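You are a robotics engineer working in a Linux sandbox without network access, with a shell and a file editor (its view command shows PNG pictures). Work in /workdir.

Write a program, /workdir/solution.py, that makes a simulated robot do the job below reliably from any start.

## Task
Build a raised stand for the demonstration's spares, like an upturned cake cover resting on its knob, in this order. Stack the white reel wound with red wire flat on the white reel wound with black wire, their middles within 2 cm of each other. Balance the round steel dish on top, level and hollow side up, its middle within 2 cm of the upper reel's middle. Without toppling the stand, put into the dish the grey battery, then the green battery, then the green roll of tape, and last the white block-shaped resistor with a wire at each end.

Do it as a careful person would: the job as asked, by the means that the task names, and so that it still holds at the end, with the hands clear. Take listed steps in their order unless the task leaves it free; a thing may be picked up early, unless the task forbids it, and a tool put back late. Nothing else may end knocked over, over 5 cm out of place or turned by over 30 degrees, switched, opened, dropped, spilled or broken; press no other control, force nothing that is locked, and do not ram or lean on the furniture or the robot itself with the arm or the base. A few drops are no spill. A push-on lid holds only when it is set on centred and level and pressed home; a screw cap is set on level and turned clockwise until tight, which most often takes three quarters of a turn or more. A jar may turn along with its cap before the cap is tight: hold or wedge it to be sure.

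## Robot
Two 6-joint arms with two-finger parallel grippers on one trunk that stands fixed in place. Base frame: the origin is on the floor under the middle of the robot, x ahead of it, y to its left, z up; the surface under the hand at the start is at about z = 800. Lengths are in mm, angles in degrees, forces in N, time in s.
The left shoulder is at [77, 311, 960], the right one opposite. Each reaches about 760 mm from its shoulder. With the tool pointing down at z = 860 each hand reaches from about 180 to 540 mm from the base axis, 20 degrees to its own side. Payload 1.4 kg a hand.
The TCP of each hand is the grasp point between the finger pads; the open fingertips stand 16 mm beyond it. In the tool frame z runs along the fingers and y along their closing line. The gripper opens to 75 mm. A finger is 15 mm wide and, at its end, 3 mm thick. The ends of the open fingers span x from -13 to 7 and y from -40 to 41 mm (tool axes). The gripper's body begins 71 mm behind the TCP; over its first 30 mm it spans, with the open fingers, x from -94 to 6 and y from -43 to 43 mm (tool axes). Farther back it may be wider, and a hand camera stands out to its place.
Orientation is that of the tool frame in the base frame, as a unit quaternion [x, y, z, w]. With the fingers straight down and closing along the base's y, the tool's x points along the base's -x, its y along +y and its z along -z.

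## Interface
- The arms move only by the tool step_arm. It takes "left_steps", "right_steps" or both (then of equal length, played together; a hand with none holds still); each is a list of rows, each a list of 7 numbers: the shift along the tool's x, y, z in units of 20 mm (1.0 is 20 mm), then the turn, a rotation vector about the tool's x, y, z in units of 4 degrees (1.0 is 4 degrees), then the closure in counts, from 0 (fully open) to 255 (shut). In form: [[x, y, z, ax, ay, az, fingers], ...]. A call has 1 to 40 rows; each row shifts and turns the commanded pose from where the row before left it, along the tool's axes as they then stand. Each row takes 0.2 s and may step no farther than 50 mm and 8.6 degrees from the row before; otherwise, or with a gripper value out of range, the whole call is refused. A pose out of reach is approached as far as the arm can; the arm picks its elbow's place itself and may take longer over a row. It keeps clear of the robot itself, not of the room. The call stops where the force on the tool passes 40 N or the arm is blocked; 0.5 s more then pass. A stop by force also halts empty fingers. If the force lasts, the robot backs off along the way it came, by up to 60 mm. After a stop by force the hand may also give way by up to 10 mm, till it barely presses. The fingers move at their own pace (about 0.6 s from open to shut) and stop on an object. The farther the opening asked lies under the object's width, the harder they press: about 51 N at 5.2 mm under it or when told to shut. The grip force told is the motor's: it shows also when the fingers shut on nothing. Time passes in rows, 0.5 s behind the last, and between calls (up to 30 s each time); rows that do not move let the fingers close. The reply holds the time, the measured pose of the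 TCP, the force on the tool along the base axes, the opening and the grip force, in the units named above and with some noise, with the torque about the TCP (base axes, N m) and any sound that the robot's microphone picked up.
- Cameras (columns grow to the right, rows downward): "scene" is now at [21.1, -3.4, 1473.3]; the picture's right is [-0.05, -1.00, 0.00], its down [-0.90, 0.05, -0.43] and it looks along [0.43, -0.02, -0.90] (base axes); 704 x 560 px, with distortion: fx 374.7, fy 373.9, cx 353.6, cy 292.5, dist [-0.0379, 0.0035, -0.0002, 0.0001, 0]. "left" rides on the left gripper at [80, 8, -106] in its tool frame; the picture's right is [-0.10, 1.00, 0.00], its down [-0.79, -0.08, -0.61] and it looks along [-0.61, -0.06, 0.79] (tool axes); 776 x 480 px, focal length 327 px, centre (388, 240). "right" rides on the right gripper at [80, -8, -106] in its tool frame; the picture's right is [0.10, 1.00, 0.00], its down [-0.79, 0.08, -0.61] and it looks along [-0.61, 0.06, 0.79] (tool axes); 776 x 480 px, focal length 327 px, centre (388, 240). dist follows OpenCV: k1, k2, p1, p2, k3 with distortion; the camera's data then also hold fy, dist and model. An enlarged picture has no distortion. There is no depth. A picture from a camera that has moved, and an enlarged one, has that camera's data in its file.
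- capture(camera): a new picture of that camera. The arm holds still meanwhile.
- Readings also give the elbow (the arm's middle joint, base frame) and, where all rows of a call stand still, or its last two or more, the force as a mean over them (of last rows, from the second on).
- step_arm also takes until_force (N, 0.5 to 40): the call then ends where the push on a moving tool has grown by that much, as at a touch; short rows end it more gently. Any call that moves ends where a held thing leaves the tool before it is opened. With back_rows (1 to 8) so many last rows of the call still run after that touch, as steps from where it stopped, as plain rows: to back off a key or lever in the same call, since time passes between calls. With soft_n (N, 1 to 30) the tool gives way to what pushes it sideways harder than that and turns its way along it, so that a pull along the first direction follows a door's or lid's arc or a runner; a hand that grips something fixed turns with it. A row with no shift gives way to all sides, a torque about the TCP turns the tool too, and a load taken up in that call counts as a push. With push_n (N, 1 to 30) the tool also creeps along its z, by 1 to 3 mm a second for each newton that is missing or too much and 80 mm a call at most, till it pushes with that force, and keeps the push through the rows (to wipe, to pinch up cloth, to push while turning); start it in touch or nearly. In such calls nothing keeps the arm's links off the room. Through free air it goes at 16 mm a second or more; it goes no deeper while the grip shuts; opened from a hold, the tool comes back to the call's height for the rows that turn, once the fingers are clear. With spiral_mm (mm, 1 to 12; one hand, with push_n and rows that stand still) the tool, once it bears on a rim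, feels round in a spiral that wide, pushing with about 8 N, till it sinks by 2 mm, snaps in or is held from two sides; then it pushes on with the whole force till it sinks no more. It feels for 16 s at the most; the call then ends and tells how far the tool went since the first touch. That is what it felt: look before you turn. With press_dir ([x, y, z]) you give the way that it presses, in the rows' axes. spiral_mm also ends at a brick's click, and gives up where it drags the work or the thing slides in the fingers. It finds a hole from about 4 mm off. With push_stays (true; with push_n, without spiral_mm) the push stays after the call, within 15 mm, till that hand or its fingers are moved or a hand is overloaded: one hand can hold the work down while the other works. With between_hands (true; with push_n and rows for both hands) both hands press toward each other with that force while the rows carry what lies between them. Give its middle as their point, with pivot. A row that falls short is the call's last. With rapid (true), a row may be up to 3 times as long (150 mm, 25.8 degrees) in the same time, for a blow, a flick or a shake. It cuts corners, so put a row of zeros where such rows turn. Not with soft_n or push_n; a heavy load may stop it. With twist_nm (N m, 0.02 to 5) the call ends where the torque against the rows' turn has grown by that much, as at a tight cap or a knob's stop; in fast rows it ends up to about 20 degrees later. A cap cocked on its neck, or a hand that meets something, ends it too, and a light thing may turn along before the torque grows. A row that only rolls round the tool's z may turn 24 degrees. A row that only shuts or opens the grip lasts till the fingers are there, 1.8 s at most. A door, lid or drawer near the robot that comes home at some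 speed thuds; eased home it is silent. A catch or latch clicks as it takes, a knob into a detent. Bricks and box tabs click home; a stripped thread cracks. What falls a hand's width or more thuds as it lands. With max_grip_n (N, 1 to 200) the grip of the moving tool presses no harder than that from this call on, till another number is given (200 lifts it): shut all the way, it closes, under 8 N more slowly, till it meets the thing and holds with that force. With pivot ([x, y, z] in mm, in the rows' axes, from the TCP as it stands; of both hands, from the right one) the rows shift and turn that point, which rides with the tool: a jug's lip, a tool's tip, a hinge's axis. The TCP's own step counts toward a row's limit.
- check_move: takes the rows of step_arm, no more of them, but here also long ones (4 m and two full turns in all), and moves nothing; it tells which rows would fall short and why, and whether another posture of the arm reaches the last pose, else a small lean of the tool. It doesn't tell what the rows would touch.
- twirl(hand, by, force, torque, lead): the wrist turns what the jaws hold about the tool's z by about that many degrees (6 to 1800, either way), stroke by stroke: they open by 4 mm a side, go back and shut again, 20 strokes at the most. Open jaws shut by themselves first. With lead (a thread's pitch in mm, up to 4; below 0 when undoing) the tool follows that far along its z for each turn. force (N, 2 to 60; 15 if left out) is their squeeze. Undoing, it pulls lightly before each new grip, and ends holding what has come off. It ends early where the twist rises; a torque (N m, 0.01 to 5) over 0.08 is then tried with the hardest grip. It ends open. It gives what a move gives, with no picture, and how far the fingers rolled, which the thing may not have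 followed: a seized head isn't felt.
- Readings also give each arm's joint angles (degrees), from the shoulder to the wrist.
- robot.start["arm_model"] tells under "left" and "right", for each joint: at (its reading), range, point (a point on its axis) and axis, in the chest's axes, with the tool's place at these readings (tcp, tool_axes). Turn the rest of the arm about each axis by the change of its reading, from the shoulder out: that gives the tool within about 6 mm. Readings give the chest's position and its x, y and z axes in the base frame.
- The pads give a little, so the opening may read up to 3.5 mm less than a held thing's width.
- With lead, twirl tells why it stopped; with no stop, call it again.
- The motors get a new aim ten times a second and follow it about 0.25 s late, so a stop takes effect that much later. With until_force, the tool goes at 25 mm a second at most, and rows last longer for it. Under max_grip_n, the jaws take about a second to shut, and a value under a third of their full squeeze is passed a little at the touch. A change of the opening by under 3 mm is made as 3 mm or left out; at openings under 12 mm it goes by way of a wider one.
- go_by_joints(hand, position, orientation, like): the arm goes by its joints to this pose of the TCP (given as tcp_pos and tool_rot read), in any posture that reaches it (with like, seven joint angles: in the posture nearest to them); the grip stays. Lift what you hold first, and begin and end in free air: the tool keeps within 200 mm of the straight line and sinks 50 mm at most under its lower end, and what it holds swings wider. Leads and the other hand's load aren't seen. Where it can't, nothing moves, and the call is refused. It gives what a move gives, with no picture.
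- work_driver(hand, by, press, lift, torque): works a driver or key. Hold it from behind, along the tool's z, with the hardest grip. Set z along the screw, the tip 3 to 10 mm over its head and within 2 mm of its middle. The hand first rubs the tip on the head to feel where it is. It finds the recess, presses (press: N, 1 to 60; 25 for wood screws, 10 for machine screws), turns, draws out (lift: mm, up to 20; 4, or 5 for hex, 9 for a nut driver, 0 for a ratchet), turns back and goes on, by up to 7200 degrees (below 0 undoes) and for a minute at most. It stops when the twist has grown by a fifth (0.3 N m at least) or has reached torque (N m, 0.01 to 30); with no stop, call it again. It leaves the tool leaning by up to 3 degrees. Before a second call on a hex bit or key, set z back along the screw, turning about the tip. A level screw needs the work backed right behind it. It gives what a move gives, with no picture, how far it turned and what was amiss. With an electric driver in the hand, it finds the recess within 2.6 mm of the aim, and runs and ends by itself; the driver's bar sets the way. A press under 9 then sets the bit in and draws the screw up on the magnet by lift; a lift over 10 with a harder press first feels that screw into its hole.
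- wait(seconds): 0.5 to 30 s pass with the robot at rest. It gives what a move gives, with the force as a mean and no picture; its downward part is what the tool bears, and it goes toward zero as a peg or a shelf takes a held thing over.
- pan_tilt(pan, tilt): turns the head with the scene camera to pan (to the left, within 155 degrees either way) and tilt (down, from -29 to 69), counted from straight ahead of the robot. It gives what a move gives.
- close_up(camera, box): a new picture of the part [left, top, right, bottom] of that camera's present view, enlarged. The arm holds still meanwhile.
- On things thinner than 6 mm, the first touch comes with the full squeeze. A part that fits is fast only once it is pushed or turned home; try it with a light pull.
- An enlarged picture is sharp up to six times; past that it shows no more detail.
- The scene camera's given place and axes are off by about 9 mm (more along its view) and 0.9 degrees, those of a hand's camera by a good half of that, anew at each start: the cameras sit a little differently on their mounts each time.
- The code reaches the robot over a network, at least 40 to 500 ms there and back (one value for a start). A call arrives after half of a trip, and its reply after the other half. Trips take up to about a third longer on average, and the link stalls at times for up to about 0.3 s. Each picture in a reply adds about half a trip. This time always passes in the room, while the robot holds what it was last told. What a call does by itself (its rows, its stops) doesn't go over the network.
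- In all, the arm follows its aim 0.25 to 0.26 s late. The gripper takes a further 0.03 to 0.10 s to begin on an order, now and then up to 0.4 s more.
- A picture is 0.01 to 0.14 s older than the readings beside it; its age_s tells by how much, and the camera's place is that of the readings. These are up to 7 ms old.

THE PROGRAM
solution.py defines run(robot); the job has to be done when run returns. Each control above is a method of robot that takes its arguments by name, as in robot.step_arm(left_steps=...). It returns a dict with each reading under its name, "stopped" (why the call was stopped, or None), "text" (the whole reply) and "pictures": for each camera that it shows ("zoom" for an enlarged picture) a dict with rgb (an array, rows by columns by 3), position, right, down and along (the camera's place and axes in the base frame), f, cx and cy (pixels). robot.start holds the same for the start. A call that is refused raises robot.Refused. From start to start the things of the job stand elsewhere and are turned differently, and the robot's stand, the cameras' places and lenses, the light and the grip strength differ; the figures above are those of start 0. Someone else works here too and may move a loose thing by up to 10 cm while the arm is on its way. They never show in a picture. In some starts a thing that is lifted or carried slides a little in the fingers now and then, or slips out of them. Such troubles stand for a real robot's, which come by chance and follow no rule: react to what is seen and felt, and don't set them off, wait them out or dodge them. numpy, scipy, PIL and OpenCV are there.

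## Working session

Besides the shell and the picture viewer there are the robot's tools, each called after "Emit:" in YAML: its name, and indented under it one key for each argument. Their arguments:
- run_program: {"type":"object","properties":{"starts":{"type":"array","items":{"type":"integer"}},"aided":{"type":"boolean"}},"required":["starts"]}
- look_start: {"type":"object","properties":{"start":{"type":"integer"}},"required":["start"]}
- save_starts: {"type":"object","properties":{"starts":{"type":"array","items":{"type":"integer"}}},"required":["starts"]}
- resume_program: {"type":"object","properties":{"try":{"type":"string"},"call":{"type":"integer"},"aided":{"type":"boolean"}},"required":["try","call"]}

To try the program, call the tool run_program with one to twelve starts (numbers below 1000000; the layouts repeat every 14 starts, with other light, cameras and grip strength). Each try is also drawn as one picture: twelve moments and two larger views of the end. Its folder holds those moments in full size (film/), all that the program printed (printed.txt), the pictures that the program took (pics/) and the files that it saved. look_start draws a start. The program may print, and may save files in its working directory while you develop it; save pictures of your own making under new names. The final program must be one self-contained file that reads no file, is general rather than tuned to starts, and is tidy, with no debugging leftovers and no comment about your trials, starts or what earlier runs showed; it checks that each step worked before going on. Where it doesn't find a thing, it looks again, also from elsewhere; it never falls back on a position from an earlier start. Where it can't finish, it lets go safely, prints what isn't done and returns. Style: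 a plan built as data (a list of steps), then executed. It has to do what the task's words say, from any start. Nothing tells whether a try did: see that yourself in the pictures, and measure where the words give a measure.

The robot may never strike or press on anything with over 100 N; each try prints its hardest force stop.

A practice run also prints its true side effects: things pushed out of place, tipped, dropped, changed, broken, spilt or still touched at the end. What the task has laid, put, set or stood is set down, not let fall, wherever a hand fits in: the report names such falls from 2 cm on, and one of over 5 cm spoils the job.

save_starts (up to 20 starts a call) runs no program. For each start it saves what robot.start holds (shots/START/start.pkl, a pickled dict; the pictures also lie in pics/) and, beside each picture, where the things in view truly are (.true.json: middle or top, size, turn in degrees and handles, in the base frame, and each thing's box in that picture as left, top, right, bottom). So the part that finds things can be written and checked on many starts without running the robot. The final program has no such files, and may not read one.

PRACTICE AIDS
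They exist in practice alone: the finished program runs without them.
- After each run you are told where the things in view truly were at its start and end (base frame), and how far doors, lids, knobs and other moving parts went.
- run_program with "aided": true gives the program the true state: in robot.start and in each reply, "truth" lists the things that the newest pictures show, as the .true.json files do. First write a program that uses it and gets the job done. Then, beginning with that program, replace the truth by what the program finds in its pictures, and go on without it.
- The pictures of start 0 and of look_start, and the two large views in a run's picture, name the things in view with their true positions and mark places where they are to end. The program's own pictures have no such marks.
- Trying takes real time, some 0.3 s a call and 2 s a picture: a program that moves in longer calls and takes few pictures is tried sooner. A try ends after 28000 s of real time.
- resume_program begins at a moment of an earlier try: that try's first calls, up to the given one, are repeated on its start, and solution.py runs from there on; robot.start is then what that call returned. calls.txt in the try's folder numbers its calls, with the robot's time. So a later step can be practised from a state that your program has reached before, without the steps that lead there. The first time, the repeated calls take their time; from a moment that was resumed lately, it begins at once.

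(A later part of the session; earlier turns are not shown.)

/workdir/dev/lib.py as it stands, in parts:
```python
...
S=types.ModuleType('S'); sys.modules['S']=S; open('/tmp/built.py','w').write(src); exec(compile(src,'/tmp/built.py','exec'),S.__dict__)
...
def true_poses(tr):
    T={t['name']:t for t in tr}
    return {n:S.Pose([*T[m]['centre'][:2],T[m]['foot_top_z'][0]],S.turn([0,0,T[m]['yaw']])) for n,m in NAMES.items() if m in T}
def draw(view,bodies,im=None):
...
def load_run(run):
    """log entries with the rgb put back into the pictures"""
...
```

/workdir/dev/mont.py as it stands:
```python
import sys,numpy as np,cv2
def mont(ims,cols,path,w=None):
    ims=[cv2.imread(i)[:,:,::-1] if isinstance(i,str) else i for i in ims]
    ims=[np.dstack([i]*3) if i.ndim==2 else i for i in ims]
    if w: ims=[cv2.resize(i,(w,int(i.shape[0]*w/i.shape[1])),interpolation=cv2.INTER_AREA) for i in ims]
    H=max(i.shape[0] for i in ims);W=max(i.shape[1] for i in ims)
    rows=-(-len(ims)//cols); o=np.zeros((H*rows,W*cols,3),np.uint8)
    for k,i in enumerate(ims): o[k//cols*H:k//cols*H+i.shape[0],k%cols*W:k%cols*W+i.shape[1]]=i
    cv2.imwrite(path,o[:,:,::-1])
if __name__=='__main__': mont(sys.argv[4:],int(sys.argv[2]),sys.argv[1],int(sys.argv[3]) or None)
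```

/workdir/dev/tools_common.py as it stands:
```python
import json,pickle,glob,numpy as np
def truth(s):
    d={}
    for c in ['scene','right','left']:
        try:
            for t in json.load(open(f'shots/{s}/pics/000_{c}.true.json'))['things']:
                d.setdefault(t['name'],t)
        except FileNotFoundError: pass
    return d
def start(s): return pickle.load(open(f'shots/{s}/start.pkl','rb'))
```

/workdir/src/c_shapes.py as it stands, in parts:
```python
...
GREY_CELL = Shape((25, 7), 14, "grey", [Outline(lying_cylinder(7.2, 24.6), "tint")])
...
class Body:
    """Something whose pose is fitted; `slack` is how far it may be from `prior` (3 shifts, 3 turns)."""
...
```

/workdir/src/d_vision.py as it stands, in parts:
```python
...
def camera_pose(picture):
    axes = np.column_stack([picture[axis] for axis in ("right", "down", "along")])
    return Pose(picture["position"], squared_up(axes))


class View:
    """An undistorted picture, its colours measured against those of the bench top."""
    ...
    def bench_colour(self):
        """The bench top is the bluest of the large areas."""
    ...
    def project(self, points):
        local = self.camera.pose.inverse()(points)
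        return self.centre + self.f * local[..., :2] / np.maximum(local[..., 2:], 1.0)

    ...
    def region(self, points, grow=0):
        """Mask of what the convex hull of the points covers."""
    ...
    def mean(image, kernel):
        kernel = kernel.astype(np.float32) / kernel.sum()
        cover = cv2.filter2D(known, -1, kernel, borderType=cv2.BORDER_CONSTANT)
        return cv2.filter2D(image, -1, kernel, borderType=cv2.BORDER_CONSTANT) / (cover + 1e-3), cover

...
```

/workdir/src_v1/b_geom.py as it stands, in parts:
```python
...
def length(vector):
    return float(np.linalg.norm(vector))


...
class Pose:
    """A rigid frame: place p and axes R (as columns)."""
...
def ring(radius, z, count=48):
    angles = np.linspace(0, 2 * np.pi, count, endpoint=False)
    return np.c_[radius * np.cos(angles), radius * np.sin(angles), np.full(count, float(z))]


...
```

View /tmp/m1.png

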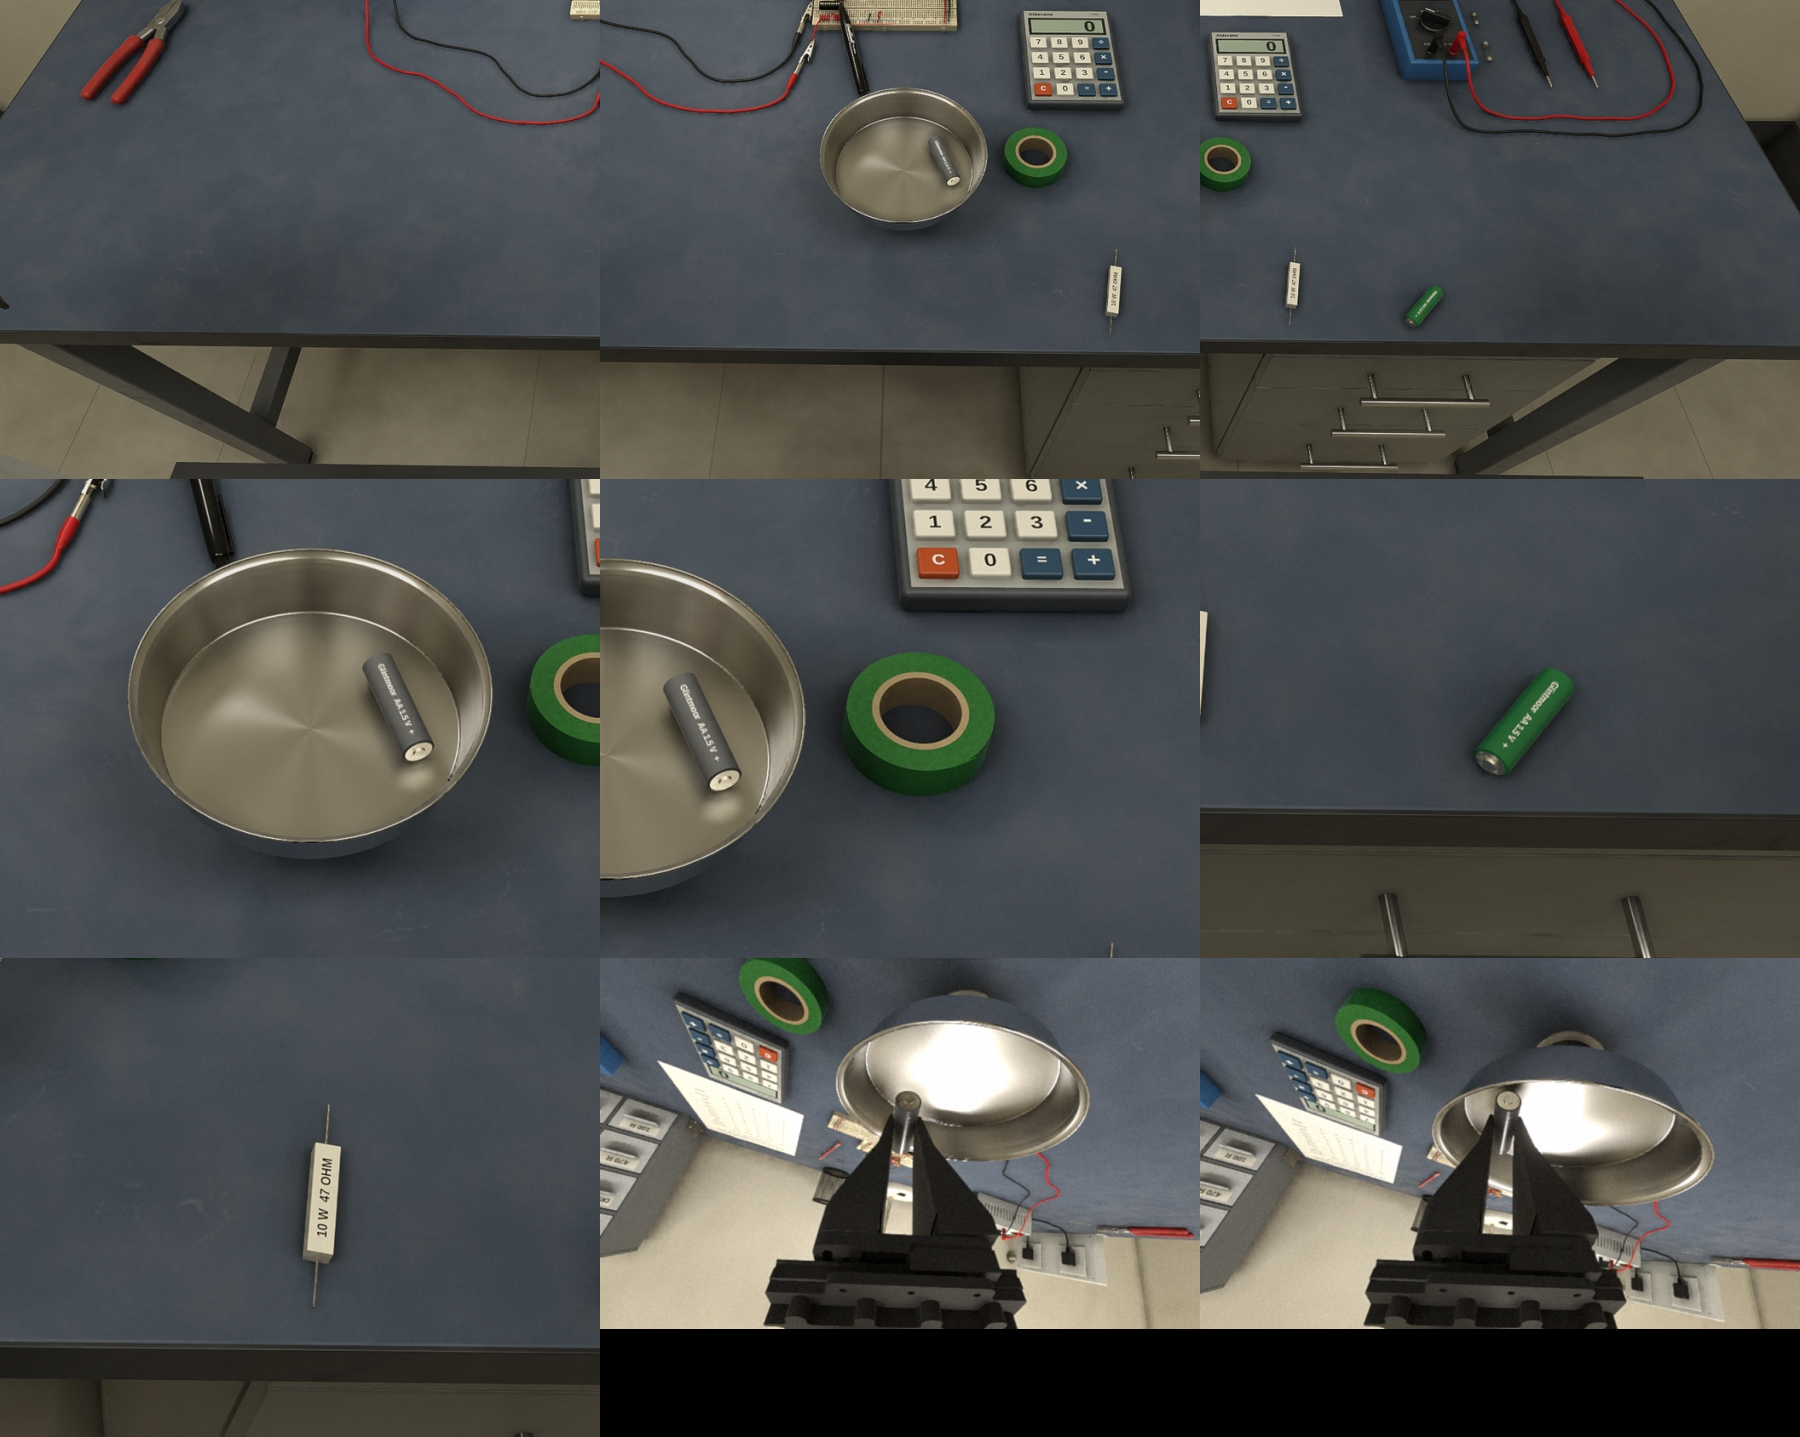

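```bash
cd /workdir && ls runs/008_start0/pics | grep png | sed -n '175,215p' | tr '\n' ' '; ./py dev/mont.py /tmp/m1.png 3 600 runs/008_start0/pics/{450,452}_zoom.png runs/008_start0/pics/{145,214,270,331,429,433,441}_right.png; grep -n "LEAVE\|CHOOSE\|Trying\|SURVEY" runs/008_start0/printed.txt | head -50
```

```text
521_zoom.png 522_zoom.png 523_zoom.png 524_zoom.png 525_zoom.png 526_zoom.png 528_left.png 531_left.png 535_left.png 540_left.png 542_left.png 545_left.png 548_left.png 555_zoom.png 556_zoom.png 557_zoom.png 558_zoom.png 559_zoom.png 560_zoom.png 562_left.png 566_left.png 569_left.png 577_left.png 579_left.png 582_left.png 585_left.png 593_zoom.png 594_zoom.png 595_zoom.png 596_zoom.png 597_zoom.png 598_zoom.png 601_left.png 604_left.png 607_left.png 611_left.png 613_left.png 616_left.png 619_left.png 627_zoom.png 628_zoom.png 1:[16 10s] SURVEY 5.7s
9:[16 10s] CHOOSE ('red reel', 'black reel') ('left', 'yaw -20 lean 22 side -0', 'room 19') 0.7s
16:[30 36s] LEAVE red reel black reel [ 0.  0. 36.] yaw -37 lean 21 side -0 
21:[55 62s] SURVEY 0.6s
23:[55 62s] CHOOSE ('dish', 'red reel') ('left', 'yaw -16 lean 21 side -17', 'room 69') 0.5s
29:[72 84s] LEAVE dish red reel [ 0.  0. 45.] yaw -25 lean 19 side -17 
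38:[102 111s] SURVEY 0.4s
40:[102 111s] CHOOSE ('grey battery', 'dish') ('right', 'yaw 89 lean 22 side 0', 'room 64') 5.5s
47:[116 139s] LEAVE grey battery dish [  3. -36.  18.] yaw 20 lean 26 side -10 wall 13 room 12
51:Trying to put the grey battery into the dish: the dish isn't where it was
52:[125 152s] LEAVE grey battery None [ 545.5 -266.5  807. ] yaw 90 lean 22 side -0 
57:[153 184s] SURVEY 0.4s
59:[153 184s] CHOOSE ('grey battery', 'dish') ('right', 'yaw 89 lean 22 side -0', 'room 64') 6.5s
65:[176 223s] LEAVE grey battery dish [  3. -36.  18.] yaw 20 lean 25 side -10 wall 13 room 12
69:Trying to put the grey battery into the dish: the dish isn't where it was
70:[186 237s] LEAVE grey battery None [ 543.5 -270.2  807. ] yaw 90 lean 23 side -0 
75:[209 262s] SURVEY 2.0s
77:[209 262s] CHOOSE ('grey battery', 'dish') ('right', 'yaw 89 lean 22 side 0', 'room 64') 6.0s
83:[228 298s] LEAVE grey battery dish [  3. -36.  18.] yaw 20 lean 7 side -10 wall 12 room 12
88:Trying to put the grey battery into the dish: the dish isn't where it was
89:[243 316s] LEAVE grey battery None [ 543.8 -277.5  807. ] yaw 90 lean 7 side -0 
94:[264 341s] SURVEY 0.4s
95:[264 341s] CHOOSE ('grey battery', 'dish') ('right', 'yaw 90 lean 22 side -0', 'room 64') 6.4s
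101:[280 372s] LEAVE grey battery dish [  3. -36.  18.] yaw 20 lean 5 side -10 wall 12 room 12
106:Trying to put the grey battery into the dish: the dish isn't where it was
107:[295 390s] LEAVE grey battery None [ 545.8 -281.1  807. ] yaw 91 lean 4 side -1 
112:[322 422s] SURVEY 0.4s
114:[322 422s] CHOOSE ('grey battery', 'dish') ('right', 'yaw 90 lean 22 side 0', 'room 64') 6.3s
120:[338 454s] LEAVE grey battery dish [  3. -36.  18.] yaw 20 lean 30 side -10 wall 12 room 12
126:[370 487s] SURVEY 0.4s
128:[370 487s] CHOOSE ('green battery', 'dish') ('right', 'yaw -45 lean 28 side -0', 'room 50') 5.0s
134:[382 509s] LEAVE green battery dish [-3. 36. 18.] yaw 19 lean 33 side 0 wall 10 room 12
140:[411 542s] SURVEY 0.4s
142:[411 542s] CHOOSE ('tape', 'dish') None 1.1s
143:[411 542s] CHOOSE ('tape', None) ('right', 'yaw 81 lean 28 side -0', 'room 14') 0.7s
149:[423 563s] LEAVE tape None [370.  150.  809.5] yaw 55 lean 28 side 0 
155:[447 593s] SURVEY 0.3s
157:[447 593s] CHOOSE ('tape', 'dish') None 1.6s
158:[447 593s] CHOOSE ('tape', None) ('left', 'yaw -25 lean 22 side -0', 'room 18') 0.7s
164:[459 612s] LEAVE tape None [370.  165.  809.5] yaw -24 lean 22 side 0 
169:[480 632s] SURVEY 0.4s
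171:[480 632s] CHOOSE ('tape', 'dish') None 2.0s
172:[480 632s] CHOOSE ('tape', None) ('left', 'yaw -23 lean 22 side -0', 'room 25') 0.8s
178:[493 652s] LEAVE tape None [370.  160.  809.5] yaw -24 lean 22 side -0 
183:[513 671s] SURVEY 0.3s
185:[513 671s] CHOOSE ('tape', 'dish') None 1.7s
186:[513 671s] CHOOSE ('tape', None) ('left', 'yaw -24 lean 22 side -0', 'room 21') 0.7s
192:[529 695s] LEAVE tape None [370.  160.  809.5] yaw -24 lean 22 side -0 
197:[550 715s] SURVEY 0.4s
198:[550 715s] CHOOSE ('tape', 'dish') None 1.9s
```

View /tmp/m1.png

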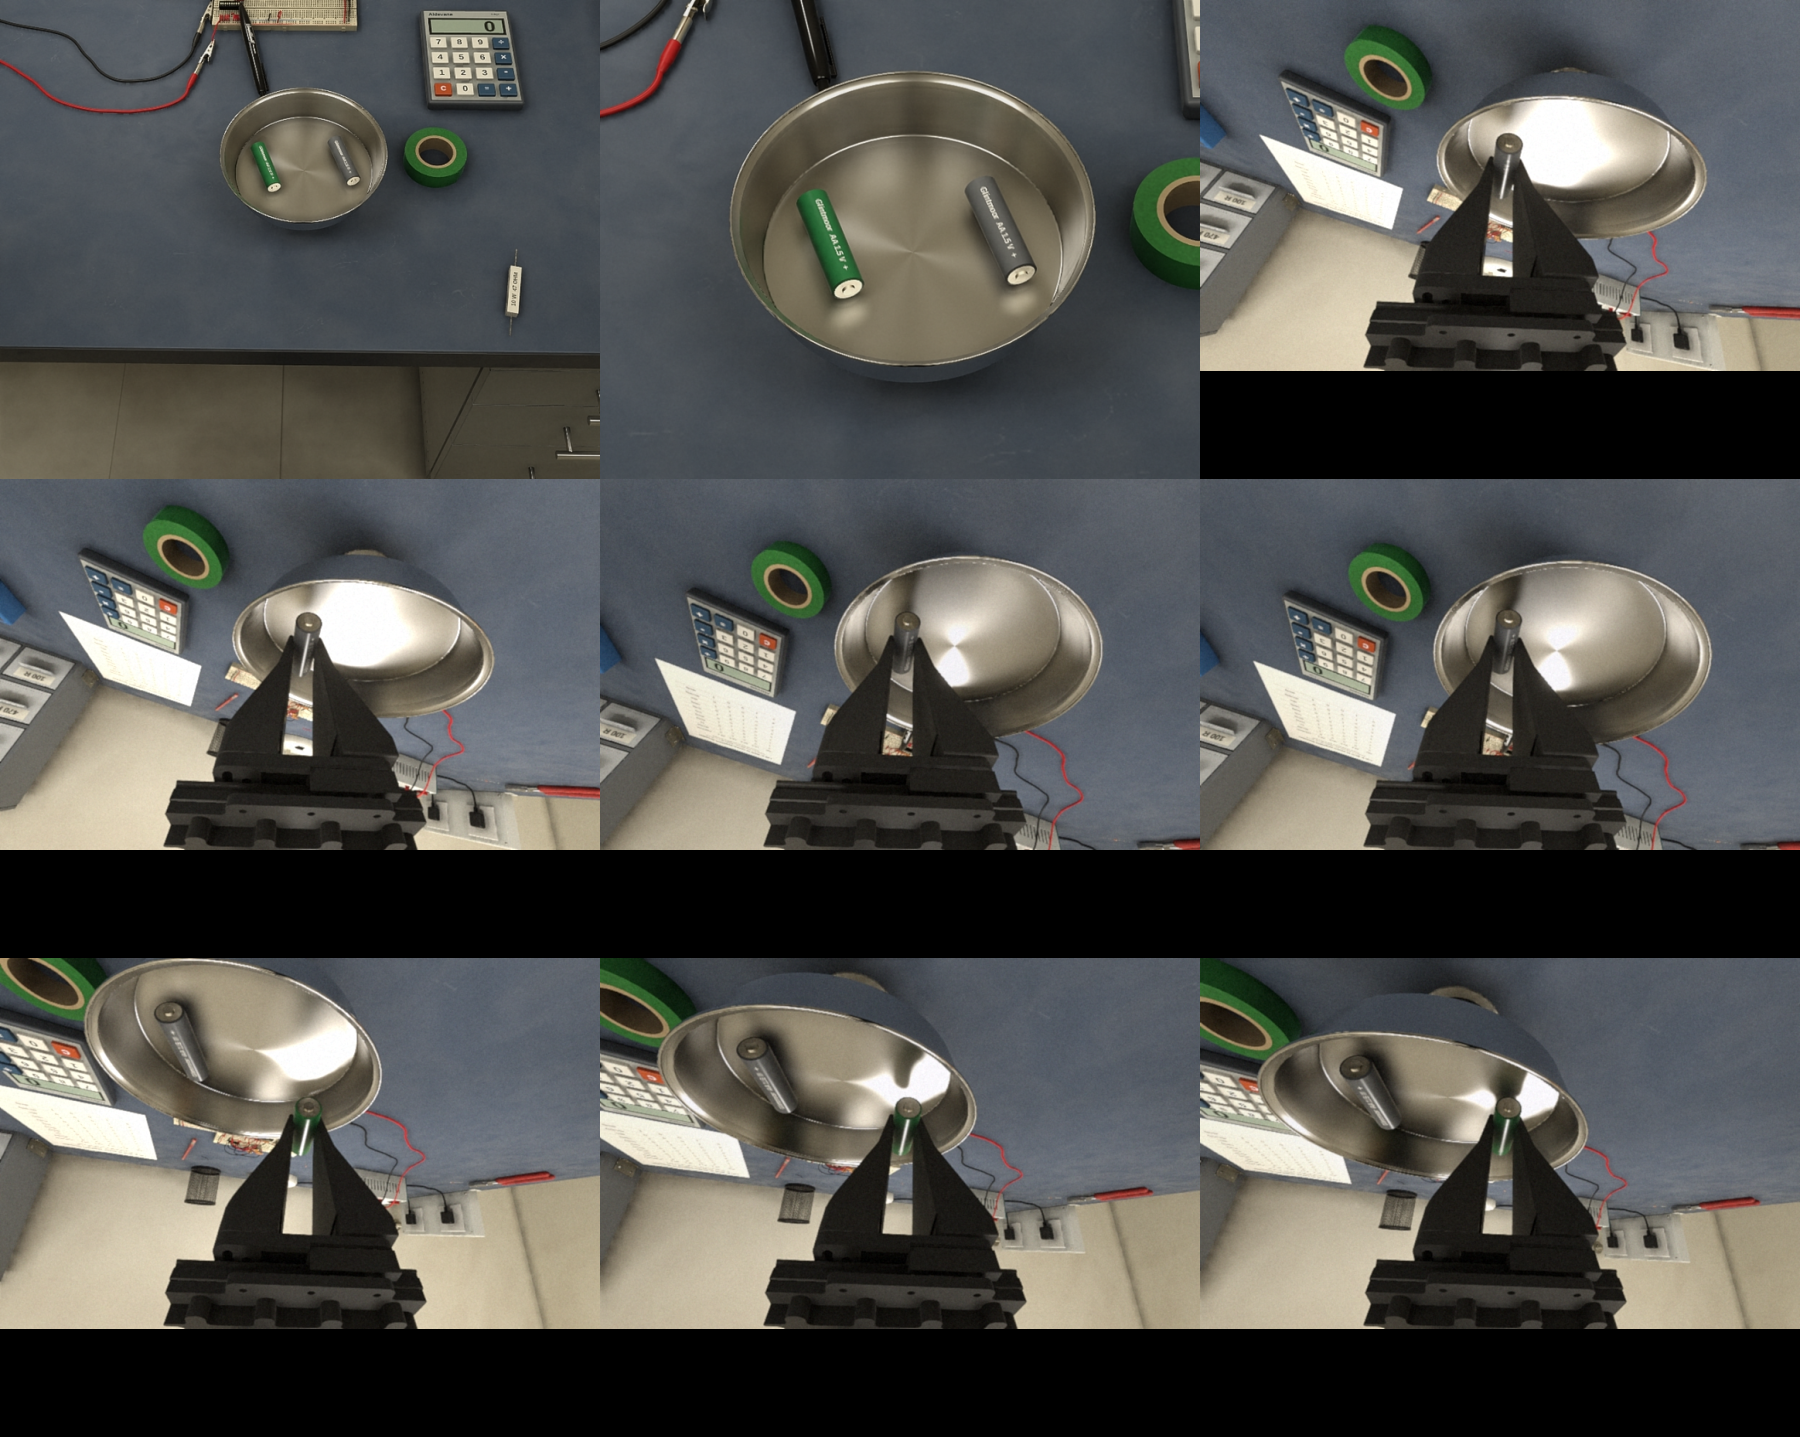

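```bash
cd /workdir && grep -n "grey battery \[" runs/008_start0/printed.txt | head; cat > /tmp/t1.py <<'E'
from lib import *
L=load_run('runs/008_start0')
ims=[]
he=None
for i,(c,a,r) in enumerate(L):
    if c=='map':
        he=S.Pose(*r['head_error']); th={n:S.Pose(*v) for n,v in r['things'].items()}
        g=th['grey battery']
        if g.p[2]>801: break
        # find closeup for grey
        for j in range(i-1,i-14,-1):
            if L[j][0]!='close_up': break
            p=L[j][2]['pictures']['zoom']; v=S.View(p,S.Body(S.camera_pose(p)@he))
            if S.length(v.project(g.p)-v.size/2)<40:
                b=S.Body(g,outlines=S.GREY_CELL.outlines)
                im=draw(v,[b]); x,y=v.project(g.p).astype(int)
                t=np.clip(v.channels['tint']*500+128,0,255).astype(np.uint8)
                ims+= [im[y-60:y+60,x-120:x+120],t[y-60:y+60,x-120:x+120]]
                print(p['file'],g.p,g.yaw)
                break
mont([cv2.resize(i,None,fx=2,fy=2) for i in ims],4,'/tmp/m1.png')
E
./py /tmp/t1.py
```

```text
7:[16 10s]   map grey battery [ 545.7 -269.   807. ] yaw 89 tilt 0.0 | true [545.0, -266.0, 807.0] tilt 0 yaw -90.0
58:[153 184s]   map grey battery [ 543.6 -266.6  807. ] yaw 89 tilt 0.0 | true [543.0, -273.0, 807.0] tilt 27 yaw -90.0
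76:[209 262s]   map grey battery [ 543.4 -281.6  807. ] yaw 89 tilt 0.0 | true [543.0, -275.0, 807.0] tilt 27 yaw -90.0
113:[322 422s]   map grey battery [ 548.4 -284.6  807. ] yaw 90 tilt 0.0 | true [548.0, -283.0, 807.0] tilt 9 yaw -89.0
127:[370 487s]   map grey battery [460.8 -33.9 866. ] yaw 20 tilt 10.0 | true [458.0, -32.0, 869.0] tilt 9 yaw -160.0
runs/008_start0/pics/016_zoom.png [ 545.68 -268.95  800.  ] 88.91299884545514
runs/008_start0/pics/063_zoom.png [ 545.68 -268.83  800.  ] 88.83471572808327
runs/008_start0/pics/118_zoom.png [ 545.66 -268.92  800.  ] 89.07045450344154
runs/008_start0/pics/177_zoom.png [ 543.58 -266.64  800.  ] 89.19858971419823
runs/008_start0/pics/239_zoom.png [ 543.4  -281.58  800.  ] 88.70624628587164
runs/008_start0/pics/298_zoom.png [ 545.01 -282.02  800.  ] 89.91863132749289
runs/008_start0/pics/360_zoom.png [ 548.38 -284.55  800.  ] 89.903722773472
```

View /tmp/m1.png

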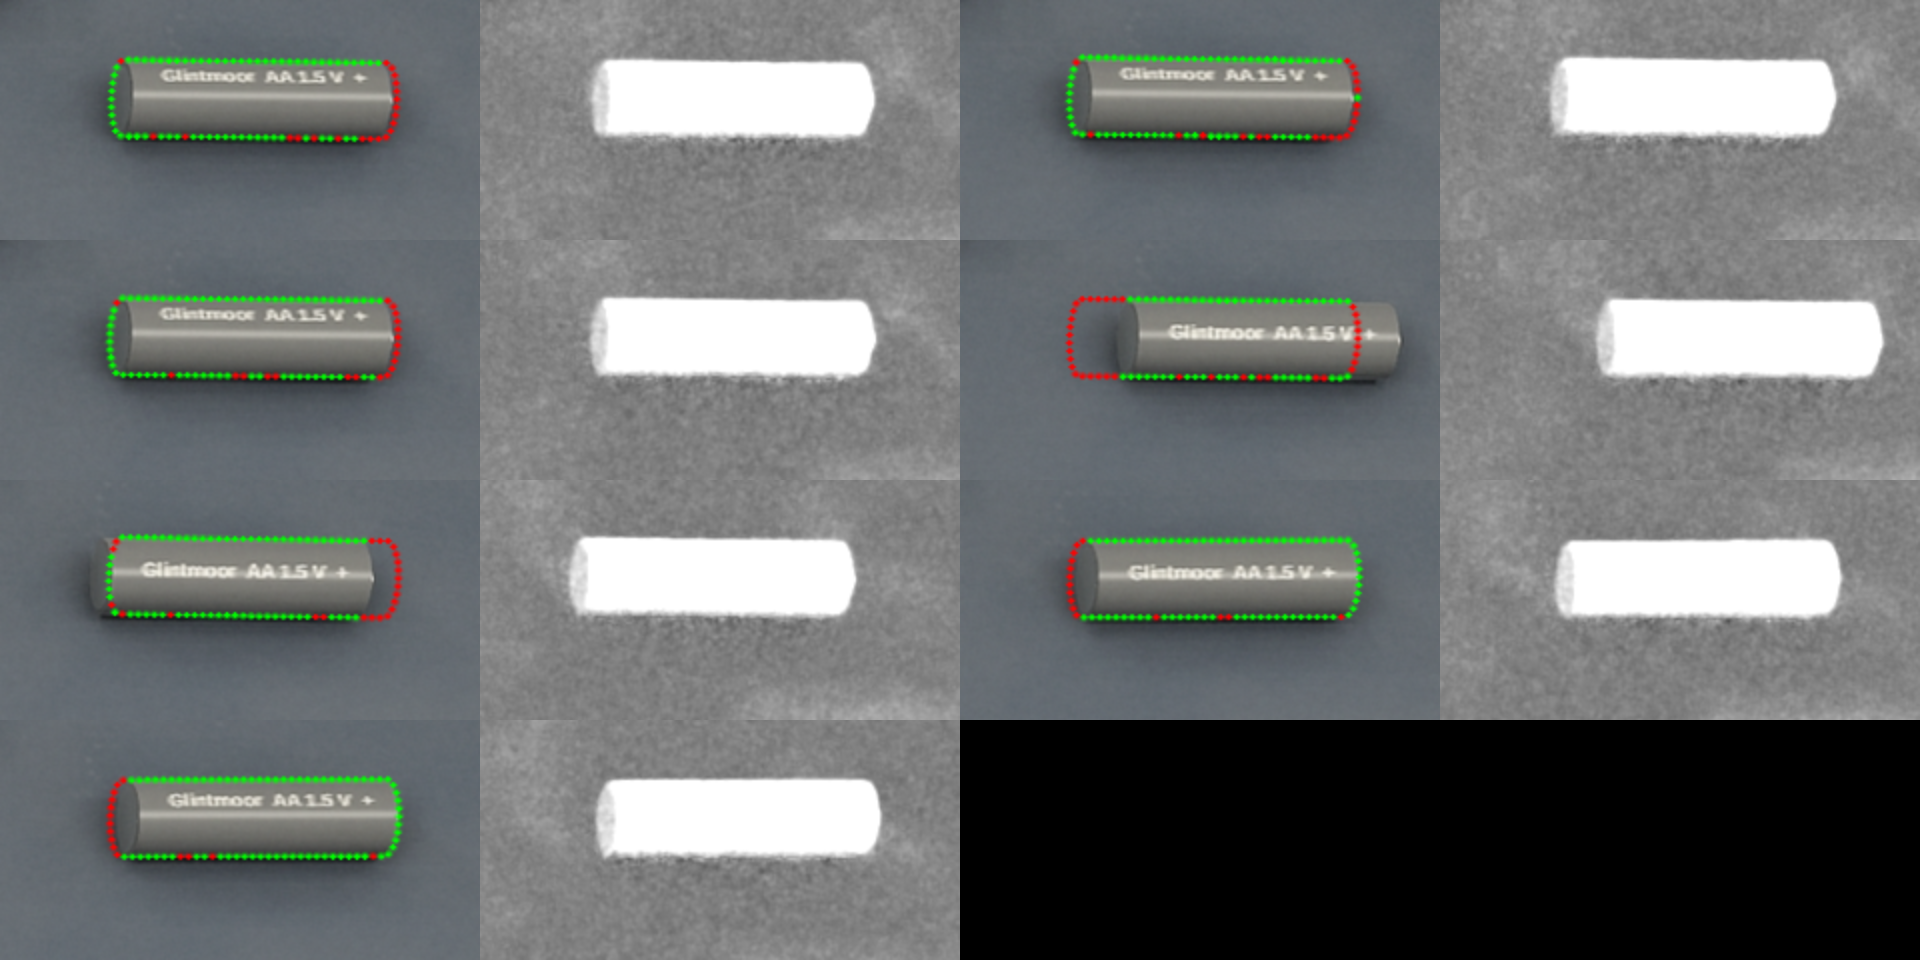

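```bash
cd /workdir && cat > /tmp/t2.py <<'E'
from lib import *
from tools_common import *
ims=[]
for s in range(20):
    st=start(s); T=true_poses(truth(s).values())
    p=st['pictures']['scene']; v=S.View(p,S.Body(S.camera_pose(p)))
    x,y=v.project(T['dish'].p+[0,0,20]).astype(int)
    ims.append(cv2.resize(p['rgb'][max(y-55,0):y+55,x-60:x+140],None,fx=2,fy=2,interpolation=cv2.INTER_CUBIC))
    m=v.region(T['dish'](S.ring(50,11))); b=v.bench_colour()
    q=v.rgb[m]/b
    print(s,b.round(),np.median(q,0),np.percentile(q.mean(1),[5,50,95,99]))
mont(ims,5,'/tmp/m1.png')
E
./py /tmp/t2.py
```

```text
0 [62. 67. 72.] [2.24 1.96 1.58] [1.4  1.92 3.47 3.5 ]
1 [93. 92. 94.] [2.29 2.12 1.87] [1.61 2.09 2.73 2.74]
2 [ 93.  98. 105.] [1.76 1.57 1.24] [1.25 1.52 2.54 2.58]
3 [ 96.  98. 107.] [2.11 1.88 1.54] [1.4  1.85 2.51 2.52]
4 [80. 82. 90.] [1.7  1.48 1.14] [1.14 1.44 2.39 2.93]
5 [ 97.  98. 100.] [2.1  1.88 1.55] [1.41 1.84 2.6  2.6 ]
6 [61. 65. 72.] [1.73 1.49 1.13] [0.82 1.45 2.5  3.1 ]
7 [77. 85. 98.] [1.71 1.49 1.14] [0.42 1.45 2.6  2.96]
8 [75. 79. 85.] [2.23 1.98 1.63] [1.57 1.95 3.04 3.06]
9 [74. 67. 62.] [1.57 1.5  1.33] [0.39 1.47 2.41 3.14]
10 [76. 80. 91.] [1.72 1.49 1.15] [1.2  1.45 2.34 2.93]
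11 [68. 69. 72.] [1.73 1.49 1.14] [1.03 1.46 2.39 2.94]
12 [68. 68. 69.] [1.86 1.65 1.32] [1.17 1.61 2.92 3.55]
13 [57. 59. 63.] [0.62 0.54 0.45] [0.37 0.54 0.68 0.74]
14 [70. 74. 80.] [2.07 1.82 1.45] [1.36 1.78 3.37 3.42]
15 [65. 66. 74.] [2.37 2.1  1.71] [1.34 2.06 3.58 3.6 ]
16 [89. 85. 78.] [1.22 1.18 1.1 ] [0.39 1.17 2.52 2.95]
17 [ 90.  95. 100.] [2.08 1.84 1.52] [1.44 1.81 2.68 2.69]
18 [73. 75. 81.] [1.85 1.61 1.25] [1.34 1.57 2.59 3.19]
19 [67. 74. 81.] [2.16 1.89 1.5 ] [1.4  1.85 3.44 3.46]
```

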